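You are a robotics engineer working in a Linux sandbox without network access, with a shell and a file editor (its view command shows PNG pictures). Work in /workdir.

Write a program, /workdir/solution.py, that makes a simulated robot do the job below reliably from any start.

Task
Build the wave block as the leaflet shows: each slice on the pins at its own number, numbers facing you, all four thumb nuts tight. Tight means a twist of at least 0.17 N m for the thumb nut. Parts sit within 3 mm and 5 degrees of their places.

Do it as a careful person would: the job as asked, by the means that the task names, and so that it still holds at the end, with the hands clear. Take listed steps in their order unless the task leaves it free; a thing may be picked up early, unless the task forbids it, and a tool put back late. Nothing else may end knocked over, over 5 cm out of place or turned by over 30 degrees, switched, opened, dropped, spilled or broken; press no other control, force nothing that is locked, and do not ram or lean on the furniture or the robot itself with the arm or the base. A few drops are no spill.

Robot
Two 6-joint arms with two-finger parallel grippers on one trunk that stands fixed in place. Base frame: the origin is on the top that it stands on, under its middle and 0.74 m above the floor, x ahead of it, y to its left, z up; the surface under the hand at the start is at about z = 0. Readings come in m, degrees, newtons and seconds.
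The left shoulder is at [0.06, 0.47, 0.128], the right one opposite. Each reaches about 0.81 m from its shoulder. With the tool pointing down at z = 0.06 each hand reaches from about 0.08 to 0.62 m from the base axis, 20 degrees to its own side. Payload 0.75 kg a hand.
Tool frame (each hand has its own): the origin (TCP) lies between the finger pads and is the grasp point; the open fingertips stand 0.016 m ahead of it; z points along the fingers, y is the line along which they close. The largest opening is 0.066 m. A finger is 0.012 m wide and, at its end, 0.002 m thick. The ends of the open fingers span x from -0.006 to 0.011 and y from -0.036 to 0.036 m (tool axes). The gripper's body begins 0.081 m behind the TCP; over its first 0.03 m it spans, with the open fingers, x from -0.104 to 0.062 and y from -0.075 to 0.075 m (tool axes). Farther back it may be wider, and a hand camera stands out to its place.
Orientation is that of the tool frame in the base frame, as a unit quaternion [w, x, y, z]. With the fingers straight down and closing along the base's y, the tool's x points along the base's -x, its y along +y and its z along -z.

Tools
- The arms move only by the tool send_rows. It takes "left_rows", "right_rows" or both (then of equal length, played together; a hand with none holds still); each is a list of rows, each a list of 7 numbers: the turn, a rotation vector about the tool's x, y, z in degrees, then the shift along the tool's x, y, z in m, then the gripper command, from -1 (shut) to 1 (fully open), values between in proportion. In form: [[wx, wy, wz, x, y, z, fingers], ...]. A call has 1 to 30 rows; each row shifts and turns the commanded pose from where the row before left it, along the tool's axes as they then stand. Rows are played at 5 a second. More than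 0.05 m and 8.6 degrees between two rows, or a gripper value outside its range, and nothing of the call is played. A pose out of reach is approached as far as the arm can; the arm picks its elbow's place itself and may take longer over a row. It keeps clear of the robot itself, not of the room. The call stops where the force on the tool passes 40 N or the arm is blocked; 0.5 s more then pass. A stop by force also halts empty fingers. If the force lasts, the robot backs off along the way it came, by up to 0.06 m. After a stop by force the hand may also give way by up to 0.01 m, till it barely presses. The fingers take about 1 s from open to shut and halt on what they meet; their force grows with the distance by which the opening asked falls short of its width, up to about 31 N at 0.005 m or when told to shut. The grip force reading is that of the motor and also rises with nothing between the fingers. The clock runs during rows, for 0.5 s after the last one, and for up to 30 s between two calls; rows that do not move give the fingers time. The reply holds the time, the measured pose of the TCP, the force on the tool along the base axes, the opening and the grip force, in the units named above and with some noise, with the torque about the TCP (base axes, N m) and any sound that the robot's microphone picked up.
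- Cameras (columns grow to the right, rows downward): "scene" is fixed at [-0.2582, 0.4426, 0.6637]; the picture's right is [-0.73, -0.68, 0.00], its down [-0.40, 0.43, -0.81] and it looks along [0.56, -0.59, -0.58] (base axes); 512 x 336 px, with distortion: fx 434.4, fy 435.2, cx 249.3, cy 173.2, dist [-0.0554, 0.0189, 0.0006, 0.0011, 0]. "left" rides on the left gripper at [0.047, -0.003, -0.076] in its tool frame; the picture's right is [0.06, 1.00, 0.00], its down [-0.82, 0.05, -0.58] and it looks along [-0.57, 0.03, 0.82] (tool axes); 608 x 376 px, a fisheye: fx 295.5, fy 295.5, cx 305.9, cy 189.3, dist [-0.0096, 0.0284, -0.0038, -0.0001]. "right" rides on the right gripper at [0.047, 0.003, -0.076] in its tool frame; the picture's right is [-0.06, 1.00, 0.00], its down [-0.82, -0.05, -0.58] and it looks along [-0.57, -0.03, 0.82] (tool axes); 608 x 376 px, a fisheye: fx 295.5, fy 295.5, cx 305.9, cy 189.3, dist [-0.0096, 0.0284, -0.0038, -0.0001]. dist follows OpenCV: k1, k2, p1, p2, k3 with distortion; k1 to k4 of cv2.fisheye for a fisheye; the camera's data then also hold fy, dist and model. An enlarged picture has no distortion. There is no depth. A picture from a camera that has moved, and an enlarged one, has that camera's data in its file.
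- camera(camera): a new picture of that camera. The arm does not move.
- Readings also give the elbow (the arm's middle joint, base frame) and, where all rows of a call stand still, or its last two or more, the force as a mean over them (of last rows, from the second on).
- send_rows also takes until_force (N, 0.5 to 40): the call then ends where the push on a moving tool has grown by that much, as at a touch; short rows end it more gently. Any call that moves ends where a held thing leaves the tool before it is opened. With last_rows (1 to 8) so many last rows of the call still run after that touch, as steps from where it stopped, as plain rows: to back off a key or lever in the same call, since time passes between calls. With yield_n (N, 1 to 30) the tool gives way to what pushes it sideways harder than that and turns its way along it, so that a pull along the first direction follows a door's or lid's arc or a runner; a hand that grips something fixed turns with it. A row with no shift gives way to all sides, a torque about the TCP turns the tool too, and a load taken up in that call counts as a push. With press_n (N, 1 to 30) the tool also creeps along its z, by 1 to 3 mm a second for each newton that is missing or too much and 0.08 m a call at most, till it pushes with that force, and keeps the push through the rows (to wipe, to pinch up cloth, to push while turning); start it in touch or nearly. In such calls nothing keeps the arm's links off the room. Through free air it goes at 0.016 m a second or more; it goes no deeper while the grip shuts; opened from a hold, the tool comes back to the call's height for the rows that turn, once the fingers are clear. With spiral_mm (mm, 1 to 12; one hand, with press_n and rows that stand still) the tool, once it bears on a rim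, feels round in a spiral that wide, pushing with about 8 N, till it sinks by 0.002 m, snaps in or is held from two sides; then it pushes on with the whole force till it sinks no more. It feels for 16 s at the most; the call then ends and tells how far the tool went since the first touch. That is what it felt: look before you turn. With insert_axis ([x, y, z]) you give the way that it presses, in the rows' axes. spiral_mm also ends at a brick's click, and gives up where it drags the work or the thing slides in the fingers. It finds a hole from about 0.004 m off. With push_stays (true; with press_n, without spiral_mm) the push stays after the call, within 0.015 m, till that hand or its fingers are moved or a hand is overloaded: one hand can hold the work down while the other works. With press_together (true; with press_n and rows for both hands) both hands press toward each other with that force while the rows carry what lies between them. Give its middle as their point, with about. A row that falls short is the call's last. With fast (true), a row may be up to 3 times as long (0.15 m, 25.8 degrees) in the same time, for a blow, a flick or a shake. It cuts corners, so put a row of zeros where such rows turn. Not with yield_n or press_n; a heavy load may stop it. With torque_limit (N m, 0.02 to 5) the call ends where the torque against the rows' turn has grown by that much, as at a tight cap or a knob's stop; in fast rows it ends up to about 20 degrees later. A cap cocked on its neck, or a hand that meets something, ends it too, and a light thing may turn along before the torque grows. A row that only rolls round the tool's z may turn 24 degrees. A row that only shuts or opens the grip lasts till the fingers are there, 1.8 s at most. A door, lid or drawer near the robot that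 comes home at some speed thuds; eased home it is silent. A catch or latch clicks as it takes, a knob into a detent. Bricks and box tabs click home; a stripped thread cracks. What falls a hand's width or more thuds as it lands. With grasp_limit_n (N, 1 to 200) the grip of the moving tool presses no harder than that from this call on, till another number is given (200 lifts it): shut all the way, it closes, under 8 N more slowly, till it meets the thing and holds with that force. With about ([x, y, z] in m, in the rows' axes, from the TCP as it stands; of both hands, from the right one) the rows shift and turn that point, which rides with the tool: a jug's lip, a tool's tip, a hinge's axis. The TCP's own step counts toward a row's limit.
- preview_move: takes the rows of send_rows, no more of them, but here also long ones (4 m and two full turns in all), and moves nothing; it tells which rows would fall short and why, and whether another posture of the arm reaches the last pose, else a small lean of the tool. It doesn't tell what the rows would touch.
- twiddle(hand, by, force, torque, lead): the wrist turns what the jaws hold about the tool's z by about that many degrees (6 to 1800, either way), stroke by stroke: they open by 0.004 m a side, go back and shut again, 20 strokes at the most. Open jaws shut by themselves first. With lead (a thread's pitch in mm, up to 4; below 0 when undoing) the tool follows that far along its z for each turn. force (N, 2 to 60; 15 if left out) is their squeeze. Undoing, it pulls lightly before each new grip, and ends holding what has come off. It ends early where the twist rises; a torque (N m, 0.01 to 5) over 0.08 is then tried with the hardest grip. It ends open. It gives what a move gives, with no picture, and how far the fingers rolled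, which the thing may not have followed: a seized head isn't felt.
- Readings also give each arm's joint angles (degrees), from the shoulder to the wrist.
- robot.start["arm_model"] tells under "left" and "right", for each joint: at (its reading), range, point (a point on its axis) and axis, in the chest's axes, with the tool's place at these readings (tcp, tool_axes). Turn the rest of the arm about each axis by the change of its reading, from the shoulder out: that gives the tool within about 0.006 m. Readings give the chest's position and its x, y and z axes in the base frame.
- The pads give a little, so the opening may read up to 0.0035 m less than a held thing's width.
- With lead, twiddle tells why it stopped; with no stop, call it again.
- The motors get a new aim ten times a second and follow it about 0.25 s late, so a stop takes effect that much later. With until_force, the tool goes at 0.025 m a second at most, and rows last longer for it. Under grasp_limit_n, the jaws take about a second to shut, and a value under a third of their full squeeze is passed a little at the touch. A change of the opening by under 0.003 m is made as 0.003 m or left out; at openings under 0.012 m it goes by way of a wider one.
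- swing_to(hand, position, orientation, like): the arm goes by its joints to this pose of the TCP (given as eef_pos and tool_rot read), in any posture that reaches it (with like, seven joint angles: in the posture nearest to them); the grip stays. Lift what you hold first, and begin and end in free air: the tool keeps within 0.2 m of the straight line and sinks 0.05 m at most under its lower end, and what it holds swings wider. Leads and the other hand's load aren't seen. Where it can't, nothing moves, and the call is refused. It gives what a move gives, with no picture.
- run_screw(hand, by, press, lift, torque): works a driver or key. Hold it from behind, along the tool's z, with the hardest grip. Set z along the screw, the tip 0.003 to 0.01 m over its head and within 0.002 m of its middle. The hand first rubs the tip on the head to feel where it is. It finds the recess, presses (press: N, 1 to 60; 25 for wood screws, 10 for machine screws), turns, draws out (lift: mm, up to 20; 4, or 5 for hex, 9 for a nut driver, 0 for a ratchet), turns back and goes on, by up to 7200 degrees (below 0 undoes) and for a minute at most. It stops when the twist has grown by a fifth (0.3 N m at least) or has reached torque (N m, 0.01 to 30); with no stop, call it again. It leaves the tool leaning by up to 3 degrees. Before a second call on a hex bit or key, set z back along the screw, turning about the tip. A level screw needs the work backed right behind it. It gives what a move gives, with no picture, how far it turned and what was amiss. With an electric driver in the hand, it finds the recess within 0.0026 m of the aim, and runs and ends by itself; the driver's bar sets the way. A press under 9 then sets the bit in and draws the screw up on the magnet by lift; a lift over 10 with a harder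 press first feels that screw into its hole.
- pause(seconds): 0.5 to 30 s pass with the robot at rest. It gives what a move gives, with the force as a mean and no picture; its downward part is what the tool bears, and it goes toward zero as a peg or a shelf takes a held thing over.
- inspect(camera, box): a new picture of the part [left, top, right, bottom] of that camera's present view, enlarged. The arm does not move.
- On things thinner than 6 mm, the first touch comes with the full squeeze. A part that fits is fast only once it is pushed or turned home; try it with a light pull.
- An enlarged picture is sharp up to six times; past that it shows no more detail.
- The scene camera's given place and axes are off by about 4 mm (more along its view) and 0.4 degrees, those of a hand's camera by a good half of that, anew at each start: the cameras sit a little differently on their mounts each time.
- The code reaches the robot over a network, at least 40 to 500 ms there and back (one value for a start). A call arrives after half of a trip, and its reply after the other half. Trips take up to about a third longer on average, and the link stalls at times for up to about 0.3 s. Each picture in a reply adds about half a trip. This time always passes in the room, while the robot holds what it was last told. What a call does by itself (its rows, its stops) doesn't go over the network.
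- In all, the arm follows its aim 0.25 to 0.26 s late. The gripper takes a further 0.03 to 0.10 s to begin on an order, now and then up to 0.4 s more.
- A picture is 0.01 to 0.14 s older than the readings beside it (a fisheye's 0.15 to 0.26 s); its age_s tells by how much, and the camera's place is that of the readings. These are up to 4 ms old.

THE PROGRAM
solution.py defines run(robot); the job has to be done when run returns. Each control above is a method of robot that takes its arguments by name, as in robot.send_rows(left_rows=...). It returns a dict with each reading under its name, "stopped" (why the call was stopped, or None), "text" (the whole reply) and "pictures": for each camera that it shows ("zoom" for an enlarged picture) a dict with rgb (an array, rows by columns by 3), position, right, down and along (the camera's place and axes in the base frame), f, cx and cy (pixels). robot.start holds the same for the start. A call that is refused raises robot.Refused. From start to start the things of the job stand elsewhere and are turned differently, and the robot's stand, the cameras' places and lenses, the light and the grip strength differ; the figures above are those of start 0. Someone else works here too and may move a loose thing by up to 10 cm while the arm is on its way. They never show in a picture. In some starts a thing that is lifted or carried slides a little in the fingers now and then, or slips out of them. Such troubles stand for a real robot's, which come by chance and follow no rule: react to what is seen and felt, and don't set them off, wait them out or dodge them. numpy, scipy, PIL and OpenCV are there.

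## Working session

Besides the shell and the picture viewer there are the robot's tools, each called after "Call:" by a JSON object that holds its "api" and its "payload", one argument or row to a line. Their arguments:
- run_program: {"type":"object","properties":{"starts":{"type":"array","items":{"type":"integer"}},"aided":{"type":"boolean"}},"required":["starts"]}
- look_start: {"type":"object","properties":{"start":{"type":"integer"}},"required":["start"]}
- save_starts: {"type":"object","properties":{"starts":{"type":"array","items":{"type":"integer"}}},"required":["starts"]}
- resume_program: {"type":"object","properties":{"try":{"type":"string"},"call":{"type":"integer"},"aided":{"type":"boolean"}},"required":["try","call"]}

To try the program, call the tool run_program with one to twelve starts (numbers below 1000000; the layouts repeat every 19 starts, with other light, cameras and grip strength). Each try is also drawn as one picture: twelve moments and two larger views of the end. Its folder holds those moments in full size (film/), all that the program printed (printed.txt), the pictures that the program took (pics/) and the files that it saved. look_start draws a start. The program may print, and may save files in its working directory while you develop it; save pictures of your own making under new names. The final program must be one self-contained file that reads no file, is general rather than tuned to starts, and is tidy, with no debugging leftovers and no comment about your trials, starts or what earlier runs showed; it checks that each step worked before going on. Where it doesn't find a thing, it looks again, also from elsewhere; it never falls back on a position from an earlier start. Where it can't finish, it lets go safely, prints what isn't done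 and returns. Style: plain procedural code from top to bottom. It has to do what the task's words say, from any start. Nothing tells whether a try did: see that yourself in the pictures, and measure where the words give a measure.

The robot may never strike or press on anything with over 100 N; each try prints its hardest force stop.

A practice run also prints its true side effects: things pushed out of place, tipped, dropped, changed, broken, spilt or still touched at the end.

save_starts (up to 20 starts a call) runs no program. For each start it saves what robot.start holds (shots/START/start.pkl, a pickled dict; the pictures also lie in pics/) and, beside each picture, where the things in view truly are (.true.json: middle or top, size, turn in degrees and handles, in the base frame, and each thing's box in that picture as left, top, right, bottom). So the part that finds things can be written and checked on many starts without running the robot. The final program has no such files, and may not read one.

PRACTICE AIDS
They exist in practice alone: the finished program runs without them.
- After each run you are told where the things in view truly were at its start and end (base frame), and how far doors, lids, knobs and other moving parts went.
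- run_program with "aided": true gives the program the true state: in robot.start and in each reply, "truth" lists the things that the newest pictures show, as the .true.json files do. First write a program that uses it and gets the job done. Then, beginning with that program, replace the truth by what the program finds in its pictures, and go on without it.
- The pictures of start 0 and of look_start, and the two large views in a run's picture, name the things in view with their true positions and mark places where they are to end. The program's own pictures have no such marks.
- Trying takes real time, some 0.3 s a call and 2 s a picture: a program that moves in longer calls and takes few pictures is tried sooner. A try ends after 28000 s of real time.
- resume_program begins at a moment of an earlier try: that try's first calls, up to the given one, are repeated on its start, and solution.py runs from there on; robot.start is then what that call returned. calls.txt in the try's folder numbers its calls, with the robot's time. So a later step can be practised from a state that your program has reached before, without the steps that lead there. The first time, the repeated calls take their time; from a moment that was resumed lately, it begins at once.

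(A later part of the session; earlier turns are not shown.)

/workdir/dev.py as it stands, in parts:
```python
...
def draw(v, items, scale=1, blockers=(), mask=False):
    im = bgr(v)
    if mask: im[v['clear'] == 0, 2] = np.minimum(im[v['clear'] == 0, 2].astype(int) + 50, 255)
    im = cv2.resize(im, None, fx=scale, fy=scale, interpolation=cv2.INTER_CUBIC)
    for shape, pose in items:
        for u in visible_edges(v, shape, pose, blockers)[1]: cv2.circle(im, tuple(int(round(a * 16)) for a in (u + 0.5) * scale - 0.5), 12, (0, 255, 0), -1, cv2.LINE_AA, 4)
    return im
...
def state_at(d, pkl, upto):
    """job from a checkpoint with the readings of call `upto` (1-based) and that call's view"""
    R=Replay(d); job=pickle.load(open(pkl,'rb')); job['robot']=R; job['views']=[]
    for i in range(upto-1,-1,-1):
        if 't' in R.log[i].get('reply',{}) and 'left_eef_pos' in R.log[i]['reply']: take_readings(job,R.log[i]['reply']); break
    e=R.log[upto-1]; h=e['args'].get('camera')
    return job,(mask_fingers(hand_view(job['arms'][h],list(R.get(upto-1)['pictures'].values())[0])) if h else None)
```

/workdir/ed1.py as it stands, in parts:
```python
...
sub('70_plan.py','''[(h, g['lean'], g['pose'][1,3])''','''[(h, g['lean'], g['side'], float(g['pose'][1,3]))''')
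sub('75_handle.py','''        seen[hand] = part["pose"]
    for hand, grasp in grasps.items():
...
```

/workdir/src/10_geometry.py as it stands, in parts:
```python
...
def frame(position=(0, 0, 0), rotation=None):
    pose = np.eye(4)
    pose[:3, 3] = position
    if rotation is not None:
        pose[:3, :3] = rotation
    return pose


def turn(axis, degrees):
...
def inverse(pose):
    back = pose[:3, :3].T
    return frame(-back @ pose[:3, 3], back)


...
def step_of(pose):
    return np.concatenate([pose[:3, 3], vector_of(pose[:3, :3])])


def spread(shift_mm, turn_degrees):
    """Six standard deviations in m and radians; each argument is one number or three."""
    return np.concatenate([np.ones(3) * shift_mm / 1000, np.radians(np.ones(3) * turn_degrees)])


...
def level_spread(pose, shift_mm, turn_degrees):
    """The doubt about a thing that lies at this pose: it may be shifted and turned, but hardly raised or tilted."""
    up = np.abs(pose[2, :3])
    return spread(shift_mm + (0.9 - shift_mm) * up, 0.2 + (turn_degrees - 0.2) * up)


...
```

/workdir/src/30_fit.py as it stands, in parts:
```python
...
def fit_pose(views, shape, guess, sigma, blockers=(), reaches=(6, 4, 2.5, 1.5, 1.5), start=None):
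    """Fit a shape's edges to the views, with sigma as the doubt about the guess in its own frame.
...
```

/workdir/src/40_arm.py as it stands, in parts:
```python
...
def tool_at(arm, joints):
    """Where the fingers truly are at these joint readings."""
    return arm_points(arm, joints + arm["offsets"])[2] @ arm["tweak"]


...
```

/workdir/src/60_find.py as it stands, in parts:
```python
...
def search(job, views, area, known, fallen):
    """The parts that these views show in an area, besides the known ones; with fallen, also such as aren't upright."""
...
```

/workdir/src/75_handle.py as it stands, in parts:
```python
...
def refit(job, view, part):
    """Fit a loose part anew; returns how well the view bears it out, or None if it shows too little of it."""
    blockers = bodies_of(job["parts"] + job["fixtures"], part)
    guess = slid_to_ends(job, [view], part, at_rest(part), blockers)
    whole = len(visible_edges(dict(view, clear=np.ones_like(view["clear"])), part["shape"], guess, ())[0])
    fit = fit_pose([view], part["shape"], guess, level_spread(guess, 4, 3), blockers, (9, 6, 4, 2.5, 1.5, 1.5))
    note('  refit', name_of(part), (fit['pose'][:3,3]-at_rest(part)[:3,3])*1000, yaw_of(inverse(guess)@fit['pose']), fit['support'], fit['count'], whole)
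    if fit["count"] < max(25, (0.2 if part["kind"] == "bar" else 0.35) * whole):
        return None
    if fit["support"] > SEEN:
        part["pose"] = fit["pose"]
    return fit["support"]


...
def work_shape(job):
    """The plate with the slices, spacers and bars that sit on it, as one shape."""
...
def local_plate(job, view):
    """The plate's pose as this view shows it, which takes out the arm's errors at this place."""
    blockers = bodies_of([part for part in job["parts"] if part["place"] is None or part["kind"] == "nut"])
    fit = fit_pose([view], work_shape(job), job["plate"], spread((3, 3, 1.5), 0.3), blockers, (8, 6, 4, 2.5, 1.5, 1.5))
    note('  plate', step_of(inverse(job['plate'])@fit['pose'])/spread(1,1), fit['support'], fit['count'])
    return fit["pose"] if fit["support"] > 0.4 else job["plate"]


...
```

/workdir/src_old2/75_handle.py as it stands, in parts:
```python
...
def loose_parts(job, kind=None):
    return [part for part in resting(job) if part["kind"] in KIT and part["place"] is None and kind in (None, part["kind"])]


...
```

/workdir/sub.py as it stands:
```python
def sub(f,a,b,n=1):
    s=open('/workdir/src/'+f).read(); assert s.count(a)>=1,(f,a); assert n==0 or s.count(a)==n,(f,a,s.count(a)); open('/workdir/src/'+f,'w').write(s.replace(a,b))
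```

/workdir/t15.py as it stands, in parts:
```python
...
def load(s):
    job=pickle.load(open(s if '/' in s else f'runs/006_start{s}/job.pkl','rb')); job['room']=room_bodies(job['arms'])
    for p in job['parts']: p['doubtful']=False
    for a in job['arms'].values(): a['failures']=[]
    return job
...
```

View /workdir/v/m.png

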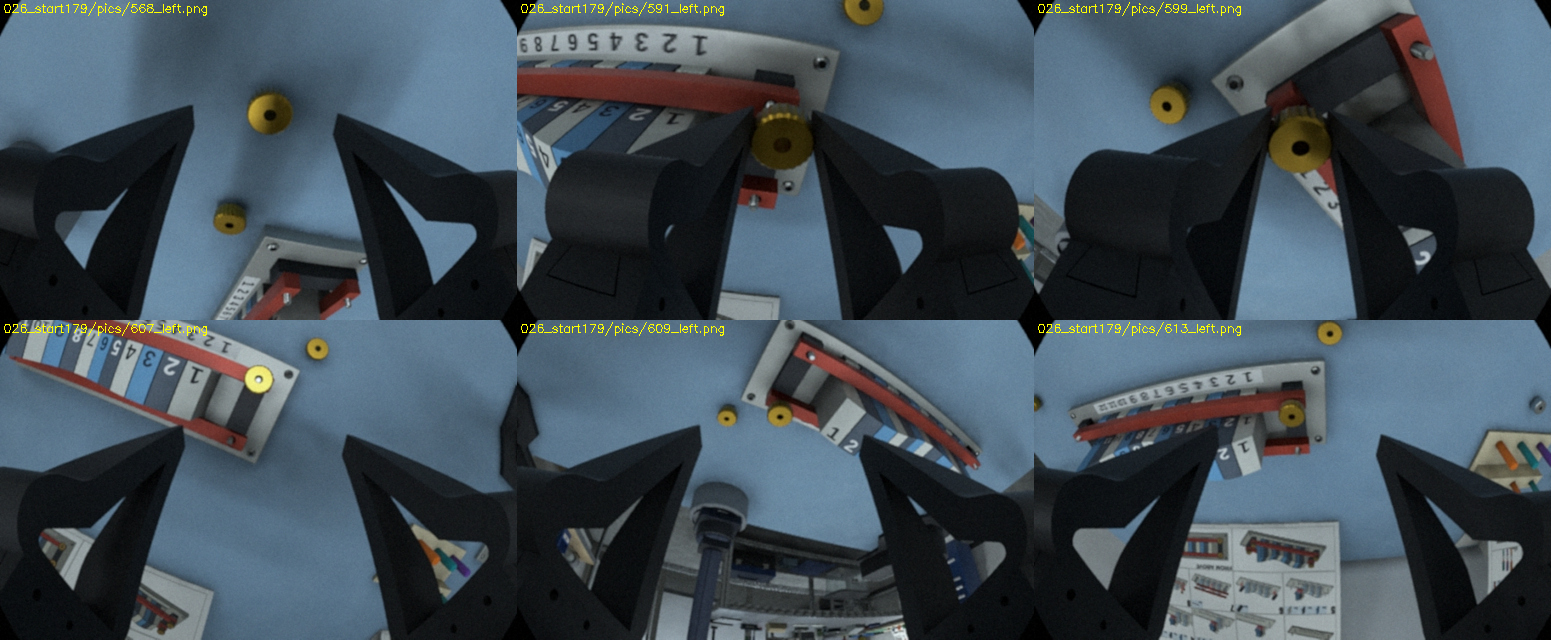

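```bash
cd /workdir; cat > t61.py <<'E'
import glob,re,numpy as np
P=[];S=[]
for d in sorted(glob.glob('runs/02[1246]_*')):
    L=open(d+'/notes.txt').read().split('\n')
    for i,l in enumerate(L):
        if ' pulled ' in l:
            v=[np.array(m.split(),float) for m in re.findall(r'\[([-\d\. e]+)\]',l[l.find('pulled'):])]
            r=float(l.split('pulled')[1].split()[0]); nxt=[x for x in L[i+1:i+4] if 'hold' not in x][0]
            P.append((v[2][2],r,v[1][2],'threaded' in nxt,d,l[:6]))
        m=re.search(r'  plate \[(.*?)\] ([\d.]+) (\d+)',l)
        if m: S.append((float(m.group(2)),d,l[:90]))
P.sort(); F=np.array([p[:4] for p in P],float)
print(len(P),'force of threaded',np.percentile(F[F[:,3]>0,0],[0,5,50,95,99,100]),'rise',np.percentile(F[F[:,3]>0,1],[0,50,95,100]))
for p in P:
    if not p[3] or p[0]>-9 or p[1]>1.7: print(p)
S.sort(); print(len(S),np.percentile([s[0] for s in S],[1,5,50])); [print(s) for s in S[:16]]
E
python3 t61.py; grep -n "calib\|offsets" src/50_camera.py | head; cat src/50_camera.py | sed -n '/^def sight_plate/,$p'
```

```text
191 force of threaded [-26.5  -23.9  -20.1  -15.6  -10.96  -6.6 ] rise [-0.22  1.82  3.49  5.1 ]
(np.float64(-25.0), 1.8, np.float64(4.69), True, 'runs/022_start131', '[766] ')
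(np.float64(-24.4), 1.89, np.float64(6.57), True, 'runs/021_start111', '[628] ')
(np.float64(-23.9), 3.04, np.float64(6.06), True, 'runs/024_start152', '[830] ')
(np.float64(-23.6), 2.56, np.float64(5.59), True, 'runs/021_start118', '[822] ')
(np.float64(-23.4), 1.98, np.float64(5.61), True, 'runs/024_start170', '[808] ')
(np.float64(-23.3), 1.96, np.float64(5.78), True, 'runs/022_start137', '[892] ')
(np.float64(-23.3), 2.44, np.float64(6.15), True, 'runs/021_start119', '[844] ')
(np.float64(-22.9), 1.93, np.float64(5.26), True, 'runs/024_start152', '[620] ')
(np.float64(-22.9), 2.04, np.float64(5.75), True, 'runs/021_start108', '[765] ')
(np.float64(-22.8), 2.59, np.float64(6.39), True, 'runs/024_start165', '[786] ')
(np.float64(-22.7), 1.98, np.float64(4.31), True, 'runs/022_start137', '[694] ')
(np.float64(-22.6), 1.93, np.float64(5.24), True, 'runs/026_start176', '[777] ')
(np.float64(-22.6), 2.61, np.float64(4.96), True, 'runs/022_start131', '[541] ')
(np.float64(-22.5), 2.0, np.float64(6.02), True, 'runs/024_start170', '[599] ')
(np.float64(-22.5), 2.41, np.float64(5.81), True, 'runs/024_start159', '[753] ')
(np.float64(-22.4), 3.14, np.float64(4.59), True, 'runs/026_start171', '[606] ')
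(np.float64(-22.3), 2.04, np.float64(6.25), True, 'runs/024_start157', '[813] ')
(np.float64(-22.3), 2.21, np.float64(6.91), True, 'runs/024_start152', '[750] ')
(np.float64(-22.2), 1.82, np.float64(5.01), True, 'runs/024_start164', '[808] ')
(np.float64(-22.1), 1.98, np.float64(5.1), True, 'runs/021_start105', '[594] ')
(np.float64(-21.8), 2.19, np.float64(6.17), True, 'runs/022_start132', '[771] ')
(np.float64(-21.7), 1.76, np.float64(6.06), True, 'runs/026_start177', '[528] ')
(np.float64(-21.7), 2.22, np.float64(7.25), True, 'runs/022_start142', '[801] ')
(np.float64(-21.7), 2.99, np.float64(5.6), True, 'runs/022_start132', '[572] ')
(np.float64(-21.6), 4.44, np.float64(4.83), True, 'runs/026_start174', '[697] ')
(np.float64(-21.5), 2.34, np.float64(5.41), True, 'runs/021_start97', '[767] ')
(np.float64(-21.5), 2.88, np.float64(5.31), True, 'runs/022_start130', '[775] ')
(np.float64(-21.5), 3.73, np.float64(6.49), True, 'runs/021_start105', '[725] ')
(np.float64(-21.4), 1.84, np.float64(5.43), True, 'runs/024_start166', '[726] ')
(np.float64(-21.4), 2.16, np.float64(5.99), True, 'runs/021_start111', '[548] ')
(np.float64(-21.4), 2.41, np.float64(5.06), True, 'runs/022_start144', '[742] ')
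(np.float64(-21.3), 1.88, np.float64(5.28), True, 'runs/024_start166', '[537] ')
(np.float64(-21.3), 1.98, np.float64(6.54), True, 'runs/021_start111', '[754] ')
(np.float64(-21.3), 2.91, np.float64(5.64), True, 'runs/026_start171', '[531] ')
(np.float64(-21.2), 1.93, np.float64(6.02), True, 'runs/021_start98', '[751] ')
(np.float64(-21.2), 2.04, np.float64(5.65), True, 'runs/024_start165', '[568] ')
(np.float64(-21.1), 1.98, np.float64(6.9), True, 'runs/022_start123', '[519] ')
(np.float64(-21.1), 2.09, np.float64(5.78), True, 'runs/021_start108', '[691] ')
(np.float64(-21.1), 2.31, np.float64(6.64), True, 'runs/022_start137', '[624] ')
(np.float64(-20.8), 1.78, np.float64(5.43), True, 'runs/026_start173', '[819] ')
(np.float64(-20.8), 2.71, np.float64(6.07), True, 'runs/026_start182', '[888] ')
(np.float64(-20.7), 2.0, np.float64(5.78), True, 'runs/021_start109', '[579] ')
(np.float64(-20.7), 2.23, np.float64(5.84), True, 'runs/026_start182', '[774] ')
(np.float64(-20.7), 2.39, np.float64(6.84), True, 'runs/026_start180', '[490] ')
(np.float64(-20.6), 3.39, np.float64(5.24), True, 'runs/021_start97', '[694] ')
(np.float64(-20.5), 2.15, np.float64(5.15), True, 'runs/021_start97', '[562] ')
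(np.float64(-20.3), 1.94, np.float64(2.65), True, 'runs/026_start171', '[835] ')
(np.float64(-20.1), 2.01, np.float64(6.81), True, 'runs/024_start164', '[518] ')
(np.float64(-20.1), 2.2, np.float64(6.58), True, 'runs/022_start134', '[495] ')
(np.float64(-20.1), 2.25, np.float64(5.22), True, 'runs/022_start139', '[533] ')
(np.float64(-20.1), 2.34, np.float64(4.69), True, 'runs/022_start98', '[556] ')
(np.float64(-20.0), 1.95, np.float64(6.13), True, 'runs/026_start177', '[730] ')
(np.float64(-19.9), 2.29, np.float64(5.64), True, 'runs/022_start130', '[562] ')
(np.float64(-19.9), 2.52, np.float64(4.69), True, 'runs/022_start144', '[526] ')
(np.float64(-19.7), 1.78, np.float64(6.09), True, 'runs/024_start170', '[726] ')
(np.float64(-19.7), 2.24, np.float64(5.36), True, 'runs/022_start134', '[787] ')
(np.float64(-19.7), 2.52, np.float64(4.49), True, 'runs/026_start176', '[576] ')
(np.float64(-19.7), 2.67, np.float64(6.67), True, 'runs/021_start105', '[531] ')
(np.float64(-19.6), 1.94, np.float64(6.83), True, 'runs/026_start181', '[492] ')
(np.float64(-19.5), 1.97, np.float64(5.48), True, 'runs/026_start172', '[807] ')
(np.float64(-19.5), 2.14, np.float64(5.28), True, 'runs/021_start98', '[595] ')
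(np.float64(-19.4), 1.83, np.float64(4.62), True, 'runs/022_start114', '[941] ')
(np.float64(-19.4), 2.76, np.float64(6.35), True, 'runs/024_start160', '[833] ')
(np.float64(-19.4), 2.8, np.float64(6.3), True, 'runs/024_start165', '[700] ')
(np.float64(-19.4), 3.61, np.float64(5.72), True, 'runs/022_start136', '[654] ')
(np.float64(-19.3), 3.63, np.float64(6.52), True, 'runs/021_start120', '[456] ')
(np.float64(-19.1), 2.15, np.float64(6.16), True, 'runs/024_start157', '[608] ')
(np.float64(-19.0), 1.76, np.float64(5.21), True, 'runs/021_start114', '[602] ')
(np.float64(-19.0), 1.83, np.float64(4.86), True, 'runs/024_start160', '[564] ')
(np.float64(-19.0), 1.91, np.float64(3.62), True, 'runs/022_start114', '[682] ')
(np.float64(-19.0), 2.63, np.float64(5.87), True, 'runs/024_start162', '[488] ')
(np.float64(-18.9), 2.29, np.float64(5.5), True, 'runs/026_start173', '[512] ')
(np.float64(-18.8), 2.46, np.float64(4.11), True, 'runs/024_start153', '[973] ')
(np.float64(-18.8), 3.2, np.float64(6.42), True, 'runs/026_start172', '[720] ')
(np.float64(-18.7), 2.2, np.float64(6.28), True, 'runs/026_start173', '[744] ')
(np.float64(-18.5), 3.18, np.float64(7.4), True, 'runs/021_start102', '[496] ')
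(np.float64(-18.4), 2.01, np.float64(6.19), True, 'runs/022_start137', '[821] ')
(np.float64(-18.4), 2.28, np.float64(5.83), True, 'runs/024_start167', '[697] ')
(np.float64(-18.2), 4.2, np.float64(5.93), True, 'runs/022_start114', '[835] ')
(np.float64(-18.0), 3.65, np.float64(7.5), True, 'runs/022_start130', '[499] ')
(np.float64(-17.9), 2.22, np.float64(5.38), False, 'runs/026_start179', '[548] ')
(np.float64(-17.7), 3.13, np.float64(5.74), True, 'runs/022_start132', '[697] ')
(np.float64(-17.7), 3.49, np.float64(5.75), True, 'runs/026_start174', '[554] ')
(np.float64(-17.6), 2.49, np.float64(4.78), True, 'runs/024_start159', '[543] ')
(np.float64(-17.6), 3.0, np.float64(5.82), True, 'runs/021_start114', '[516] ')
(np.float64(-17.6), 3.7, np.float64(5.23), True, 'runs/021_start114', '[745] ')
(np.float64(-17.4), 2.39, np.float64(6.89), True, 'runs/022_start139', '[681] ')
(np.float64(-17.3), 4.37, np.float64(6.65), True, 'runs/022_start123', '[776] ')
(np.float64(-17.2), 2.18, np.float64(5.55), True, 'runs/026_start173', '[610] ')
(np.float64(-17.2), 3.0, np.float64(6.71), True, 'runs/026_start180', '[696] ')
(np.float64(-16.9), 2.11, np.float64(4.2), True, 'runs/021_start109', '[513] ')
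(np.float64(-16.8), 2.47, np.float64(4.52), True, 'runs/021_start109', '[783] ')
(np.float64(-16.5), 2.48, np.float64(5.91), True, 'runs/024_start153', '[758] ')
(np.float64(-15.8), 5.1, np.float64(6.86), True, 'runs/024_start160', '[471] ')
(np.float64(-15.6), 3.3, np.float64(6.55), True, 'runs/026_start171', '[739] ')
(np.float64(-13.6), 2.21, np.float64(5.95), True, 'runs/022_start139', '[747] ')
(np.float64(-11.0), 2.49, np.float64(3.25), True, 'runs/024_start160', '[713] ')
(np.float64(-6.6), -0.02, np.float64(6.86), True, 'runs/022_start142', '[719] ')
(np.float64(-6.6), 8.79, np.float64(8.72), False, 'runs/026_start171', '[821] ')
(np.float64(-6.1), 6.66, np.float64(7.08), False, 'runs/022_start114', '[928] ')
(np.float64(-5.9), 5.86, np.float64(7.03), False, 'runs/021_start123', '[682] ')
(np.float64(-5.5), 4.47, np.float64(7.82), False, 'runs/026_start178', '[550] ')
(np.float64(-5.5), 5.4, np.float64(8.31), False, 'runs/021_start119', '[601] ')
(np.float64(-4.2), 7.69, np.float64(8.2), False, 'runs/021_start119', '[517] ')
(np.float64(-4.1), 7.99, np.float64(7.9), False, 'runs/026_start176', '[497] ')
(np.float64(-3.7), 5.19, np.float64(7.18), False, 'runs/021_start98', '[516] ')
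(np.float64(-3.6), 9.2, np.float64(8.41), False, 'runs/024_start160', '[697] ')
2292 [0.49 0.55 0.67]
(0.22, 'runs/021_start102', '[97]   plate [ 1.25 -0.55  0.09  0.03 -0.08 -0.01] 0.22 167')
(0.29, 'runs/026_start179', '[541]   plate [ 2.61  1.29 -0.92 -0.14  0.04  0.25] 0.29 378')
(0.43, 'runs/022_start136', '[78]   plate [-0.07 -1.42  0.16  0.01  0.11 -0.09] 0.43 211')
(0.44, 'runs/021_start98', '[511]   plate [ 0.6  -0.64  0.76 -0.19  0.15 -0.28] 0.44 155')
(0.44, 'runs/022_start136', '[106]   plate [-0.98 -0.28  0.13 -0.21 -0.12 -0.07] 0.44 266')
(0.44, 'runs/026_start179', '[475]   plate [ 0.49  1.1   1.88  0.54 -0.32 -0.27] 0.44 396')
(0.45, 'runs/021_start102', '[491]   plate [0.81 0.26 0.73 0.05 0.1  0.21] 0.45 135')
(0.45, 'runs/021_start98', '[522]   plate [ 0.61 -0.16  0.14 -0.02  0.27 -0.16] 0.45 152')
(0.45, 'runs/024_start159', '[465]   plate [ 0.29 -0.15  0.27 -0.04 -0.05  0.03] 0.45 140')
(0.46, 'runs/021_start105', '[931]   plate [ 0.11 -2.41  0.37 -0.42 -0.18 -0.12] 0.46 159')
(0.46, 'runs/021_start119', '[102]   plate [ 2.26  0.8   1.1  -0.05  0.16 -0.01] 0.46 265')
(0.46, 'runs/022_start142', '[436]   plate [ 0.75 -1.94 -0.78 -0.26 -0.16 -0.07] 0.46 444')
(0.46, 'runs/024_start152', '[498]   plate [-0.78 -1.77 -0.26  0.13  0.04  0.54] 0.46 366')
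(0.46, 'runs/024_start157', '[531]   plate [ 0.84 -0.26  0.26  0.01  0.04 -0.  ] 0.46 148')
(0.46, 'runs/026_start181', '[97]   plate [ 2.13  0.73  1.19 -0.06  0.17 -0.02] 0.46 273')
(0.47, 'runs/026_start179', '[920]   plate [-0.52  0.25 -0.05 -0.04  0.17  0.07] 0.47 161')
101:    """Fit the plate in a view and keep the fit for the calibration; returns whether it was seen."""
117:    calibrate(job)
121:def calibrate(job):
122:    """Find the joints' offsets and the plate's place that agree best with all sightings."""
130:            arm["offsets"], arm["tweak"] = own[:6], pose_of(own[6:])
135:    start = [np.concatenate([arm["offsets"], step_of(arm["tweak"])]) / doubts for arm in arms]
def sight_plate(job, view):
    """Fit the plate in a view and keep the fit for the calibration; returns whether it was seen."""
    arm, shape = job["arms"][view["hand"]], job["shapes"]["plate"]
    fits = []
    if len(arm["sightings"]) >= 2:
        fits.append(fit_pose([view], shape, job["plate"], spread(6, 1.5), reaches=(7, 5, 3, 2, 1.5)))
    if len(arm["sightings"]) < 4 and not (fits and fits[0]["support"] > 0.6):
        fits += [fit_pose([view], shape, guess, spread(10, 4), reaches=(6, 5, 4, 3, 2, 1.5))
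                 for guess in plate_guesses(view)]
    fit = max(fits, key=lambda fit: fit["support"])
    if fit["support"] < 0.55 or fit["count"] < 150:
        return False
    doubt = np.linalg.inv(0.2 * fit["weight"] + np.eye(6)) + np.diag(spread(0.4, 0.1) ** 2)
    arm["sightings"].append({"joints": view["joints"], "plate": inverse(view["tool"]) @ fit["pose"],
                             "scale": np.linalg.inv(np.linalg.cholesky(doubt))})
    if job["plate"] is None:
        job["plate"] = upright(*fit["pose"][:2, 3], 0, yaw_of(fit["pose"]))
    calibrate(job)
    return True


def calibrate(job):
    """Find the joints' offsets and the plate's place that agree best with all sightings."""
    arms = list(job["arms"].values())
    doubts = np.concatenate([[0.8, 1.5, 1.5, 3.0, 3.0, 3.0], spread(1.0, 0.25)])

    def misfits(values):
        job["plate"] = upright(values[-3] / 1000, values[-2] / 1000, 0, values[-1])
        errors = [values[:-3]]
        for arm, own in zip(arms, values[:-3].reshape(-1, 12) * doubts):
            arm["offsets"], arm["tweak"] = own[:6], pose_of(own[6:])
            errors += [seen["scale"] @ step_of(inverse(tool_at(arm, seen["joints"]) @ seen["plate"]) @ job["plate"])
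                       for seen in arm["sightings"]]
        return np.concatenate(errors)

    start = [np.concatenate([arm["offsets"], step_of(arm["tweak"])]) / doubts for arm in arms]
    start = np.concatenate(start + [job["plate"][:2, 3] * 1000, [yaw_of(job["plate"])]])
    misfits(least_squares(misfits, start, loss="soft_l1", f_scale=2.0, ftol=1e-4, max_nfev=12).x)
    for arm in arms:
        arm["pose"] = tool_at(arm, arm["joints"])
```

```bash
cd /workdir; python3 - <<'E'
import pickle,re,numpy as np
d='runs/026_start179'; L=pickle.load(open(d+'/log.pkl','rb'))['log']
for l in open(d+'/notes.txt'):
    c=int(l[1:l.find(']')])
    if c<545 and L[c-1]['call']=='camera' and L[c-1]['args']['camera']=='left' and ('plate' in l or 'refit' in l and c>300): print(l.strip()[:110])
E
```

```text
Traceback (most recent call last):
  File "<stdin>", line 4, in <module>
ValueError: invalid literal for int() with base 10: '[ 0.25  0.43'
```

```bash
cd /workdir; python3 - <<'E'
import pickle,re,numpy as np
d='runs/026_start179'; L=pickle.load(open(d+'/log.pkl','rb'))['log']
for l in open(d+'/notes.txt'):
    if not re.match(r'\[\d+\]',l): continue
    c=int(l[1:l.find(']')])
    if c<545 and L[c-1]['call']=='camera' and L[c-1]['args']['camera']=='left' and ('plate' in l or 'refit' in l and c>380): print(l.strip()[:110])
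E
sed -n 2p runs/026_start179/notes.txt; sed -n '1,/^def sight_plate/p' src/50_camera.py | sed -n '1,60p'
```

```text
[107]   plate [ 1.46  1.19  1.49 -0.08  0.09  0.19] 0.65 102
[115]   plate [ 0.5   1.07  1.64  0.51  0.35 -0.04] 0.57 311
[460]   refit a nut [ 1.35 -1.76  0.22] -0.08 0.27 89 89
[460]   refit a nut [ 0.53 -5.8   0.28] -0.05 0.74 94 94
[460]   refit a bar [  2.08 -11.04  -0.54] 0.02 0.82 137 138
[466]   refit a bar [ 0.04  0.03 -0.49] 0.02 0.91 102 105
[475]   plate [ 0.49  1.1   1.88  0.54 -0.32 -0.27] 0.44 396
[487]   plate [3.39 1.09 2.17 0.15 0.36 0.09] 0.55 729
[491]   refit a bar [ 3.31 -6.95  0.03] 0.26 0.93 127 129
[497]   refit a bar [-0.29 -0.01  0.86] -0.02 0.82 76 76
[504]   plate [3.11 1.49 1.72 0.4  0.43 0.18] 0.54 351
[515]   plate [ 2.77  0.08  1.73 -0.22  0.36  0.1 ] 0.53 623
[519]   refit a nut [ 1.85 -0.14  0.09] -0.05 0.28 88 88
[519]   refit a nut [-0.94  0.84 -0.18] -0.02 0.24 79 79
[529]   refit a nut [ 1.46 -2.93  0.33] -0.07 0.71 88 87
[529]   refit a nut [ 1.02 -2.79  0.42] 0.05 0.60 80 80
[533]   refit a nut [-0.12  0.25  0.61] 0.06 0.64 80 80
[541]   plate [ 2.61  1.29 -0.92 -0.14  0.04  0.25] 0.29 378
[33] short left hand out of reach, approached as far as the arm can: row 1 (row 1: joint 3, 5 at its end (1 is at the shoulder); short by 0.012 m and 2.0 degrees) right_eef_pos: [0.3268, -0.4764, 0.2695] right_t

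# ---------------------------------------------------------------- the hands' cameras

def paint(view, solids, pose, mask, value, grow):
    for solid in solids:
        corners = solid["corners"]
        chords = corners[:, None, None] + (corners[:, None] - corners[:, None, None]) * np.linspace(0, 0.5, 3)[:, None]
        points = carry(inverse(view["pose"]) @ pose, chords.reshape(-1, 3))
        points = points[unit(points)[:, 2] > 0.2]
        if len(points) < 3:
            continue
        hull = cv2.convexHull(np.round(lens_pixels(view["lens"], points)).astype(np.int32))
        cv2.fillConvexPoly(mask, hull, value)
        if grow:
            cv2.polylines(mask, [hull], True, value, 2 * grow + 1)


def picture_pose(picture):
    axes = np.array([picture["right"], picture["down"], picture["along"]]).T
    return frame(picture["position"], Rotation.from_matrix(axes).as_matrix())


def place_view(arm, view):
    """Set the view's pose in the room from the readings at which it was taken."""
    view["tool"] = tool_at(arm, view["joints"])
    view["pose"] = view["tool"] @ arm["mount"] @ view["in_tool"]


def hand_view(arm, picture):
    view = make_view(picture, picture_pose(picture))
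    in_tool = frame(arm["camera"][:3, 3], arm["read"][:3, :3].T @ view["pose"][:3, :3])
    view.update(hand=arm["hand"], gap=arm["gap"], joints=arm["joints"], in_tool=in_tool)
    place_view(arm, view)
    return view


def mask_fingers(view):
    paint(view, finger_solids(view["gap"]), view["tool"], view["clear"], 0, round(view["lens"]["f"] / 200))
    return view


def mount_camera(arm, picture):
    """Find how the camera sits on the hand from the fingers in its picture."""
    arm["lens"] = make_view(picture, np.eye(4))["lens"]
    arm["camera"] = inverse(arm["read"]) @ picture_pose(picture)
    arm["mount"] = np.eye(4)
    view = hand_view(arm, picture)
    fit = fit_pose([view], finger_shape(arm["gap"]), view["tool"], spread(1.7, 0.25), reaches=(12, 8, 5, 3, 2, 1.5))
    arm["mount"] = inverse(fit["pose"]) @ view["tool"]
    return fit["support"]


def look(job, hand):
    picture = job["robot"].camera(camera=hand)["pictures"][hand]
    return mask_fingers(hand_view(job["arms"][hand], picture))


def camera_at(arm, tool):
    """A view without a picture, to tell what the camera would see with the tool at this pose."""
    return {"lens": arm["lens"], "pose": tool @ arm["mount"] @ arm["camera"]}
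```

```bash
cd /workdir; cat > ed3.py <<'E'
from sub import sub
s=open('src/30_fit.py').read()
s=s.rstrip('\n')+'''


def fit_nearby(view, shape, guess, sigma, blockers, reaches):
    """Fit a shape to one view; if that goes badly, also from guesses a little aside, as an arm can be that far off."""
    best = fit_pose([view], shape, guess, sigma, blockers, reaches)
    for angle in range(0, 360, 60):
        if best["support"] < 0.52:
            fit = fit_pose([view], shape, frame(0.005 * turn("z", angle)[:, 0]) @ guess, sigma, blockers, reaches)
            best = fit if fit["support"] > best["support"] + 0.06 else best
    return best

'''
open('src/30_fit.py','w').write(s)
sub('75_handle.py','''    fit = fit_pose([view], part["shape"], guess, level_spread(guess, 4, 3), blockers, (9, 6, 4, 2.5, 1.5, 1.5))''','''    fit = fit_nearby(view, part["shape"], guess, level_spread(guess, 4, 3), blockers, (9, 6, 4, 2.5, 1.5, 1.5))''')
sub('75_handle.py','''    fit = fit_pose([view], work_shape(job), job["plate"], spread((3, 3, 1.5), 0.3), blockers, (8, 6, 4, 2.5, 1.5, 1.5))''','''    fit = fit_nearby(view, work_shape(job), job["plate"], spread((3, 3, 1.5), 0.3), blockers, (8, 6, 4, 2.5, 1.5, 1.5))''')
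E
python3 ed3.py; tail -c 300 src_old6/30_fit.py | cat -A | tail -3; cat > t62.py <<'E'
exec(open('dev.py').read())
d='runs/026_start179'
job,v=state_at(d,d+'/job_bar1_516.pkl',519)
for p in loose_parts(job):
    if p['pose'][1,3]>0: refit(job,v,p)
job,v=state_at(d,d+'/job_failed_550.pkl',541); P=local_plate(job,v)
cv2.imwrite('v/m.png',draw(v,[(work_shape(job),P)],2,(),True))
for c in (549,557,559,561,563):
    job,v=state_at(d,d+'/job_failed_550.pkl',c); print(c); P=local_plate(job,v)
for h,a in job['arms'].items():
    print(h,a['offsets'],step_of(a['tweak'])/spread(1,1),step_of(a['mount'])/spread(1,1))
    for s in a['sightings']: print('   ',step_of(inverse(job['plate'])@tool_at(a,s['joints'])@s['plate'])/spread(1,1),s['joints'].round())
E
python3 t62.py
```

```text
    return {"pose": pose, "support": support, "count": count, "weight": weight}$
$
$
[0]   refit a nut [ 1.75 -6.48  0.33] 0.14 0.62 79 79
[0]   refit a nut [ 2.2  -5.59  0.09] -0.13 0.67 88 88
[0]   plate [3.5  2.42 1.37 0.2  0.32 0.22] 0.55 359
549
[0]   plate [ 3.66 -0.75  3.5  -0.26  0.2  -0.13] 0.67 131
557
[0]   plate [1.4  0.74 1.52 0.18 0.37 0.01] 0.66 471
559
[0]   plate [ 1.15 -0.46  2.45  0.22  0.21 -0.04] 0.59 640
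561
[0]   plate [2.55 1.96 2.07 0.29 0.4  0.25] 0.54 863
563
[0]   plate [1.97 3.63 2.33 0.16 0.45 0.53] 0.62 595
left [ 0.38 -0.24 -0.91 -2.53  1.29  1.69] [-1.03 -0.03 -0.03 -0.07 -0.12  0.01] [-1.31 -1.32  2.39 -0.28  0.28 -0.05]
    [ 0.51  0.01 -0.55  1.33 -0.13  0.11] [-62.  46.  11.  -0. 125.  25.]
    [ 0.33  1.5  -0.52  1.02 -0.08 -0.09] [-75.  21.  53.   1. 115. -17.]
    [ 0.63  0.68 -0.71  0.62 -0.33  0.06] [-59.  37.  27.  11. 123.  45.]
    [ 0.99 -0.18 -1.07  0.22 -0.22  0.15] [-44.  17.  59.  11. 110.  48.]
    [ 0.77  0.08 -1.22  0.59  0.05 -0.02] [-46.  17.  59.  -6. 112. -50.]
    [ 3.22 -1.36  0.95 -0.19 -1.07  0.13] [-22.   8.  72.   2. 109.  -4.]
right [-1.   -0.38  0.37  1.97  2.52 -2.84] [-0.77  0.83 -1.07 -0.04 -0.16 -0.02] [ 1.96 -0.56  1.28  0.22  0.09  0.08]
    [-2.24  0.73 -0.25  0.76 -0.13 -0.13] [49.  8. 81.  8. 98. 49.]
    [ 0.33  0.85 -0.01  0.62 -0.32 -0.09] [68.  6. 83. -0. 91. 48.]
    [-1.35 -0.4  -2.53  0.66  0.71 -0.09] [ 59.  23.  58.  -2.  96. -26.]
    [-0.09  0.1  -1.44  0.9   0.34 -0.03] [ 61.  18.  67. -10. 105. -27.]
    [ 0.07 -0.35 -0.27 -0.99 -0.12  0.02] [ 46.  -6.  98. -10.  91. -50.]
    [ 0.31  0.38  0.34 -0.13 -0.14 -0.04] [ 66. -12. 105.  -4.  95.  -6.]
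    [ 0.54 -0.14  0.81  0.53  0.2  -0.  ] [  5.  -7. 100.  -1.  95.   8.]
    [-0.94 -0.53 -0.4   0.09  0.98 -0.05] [ -0.  -5. 101.  -2. 103.   3.]
    [-0.34 -0.38  0.53 -0.96 -0.38  0.02] [  8. -10. 107.  23.  82.  88.]
```

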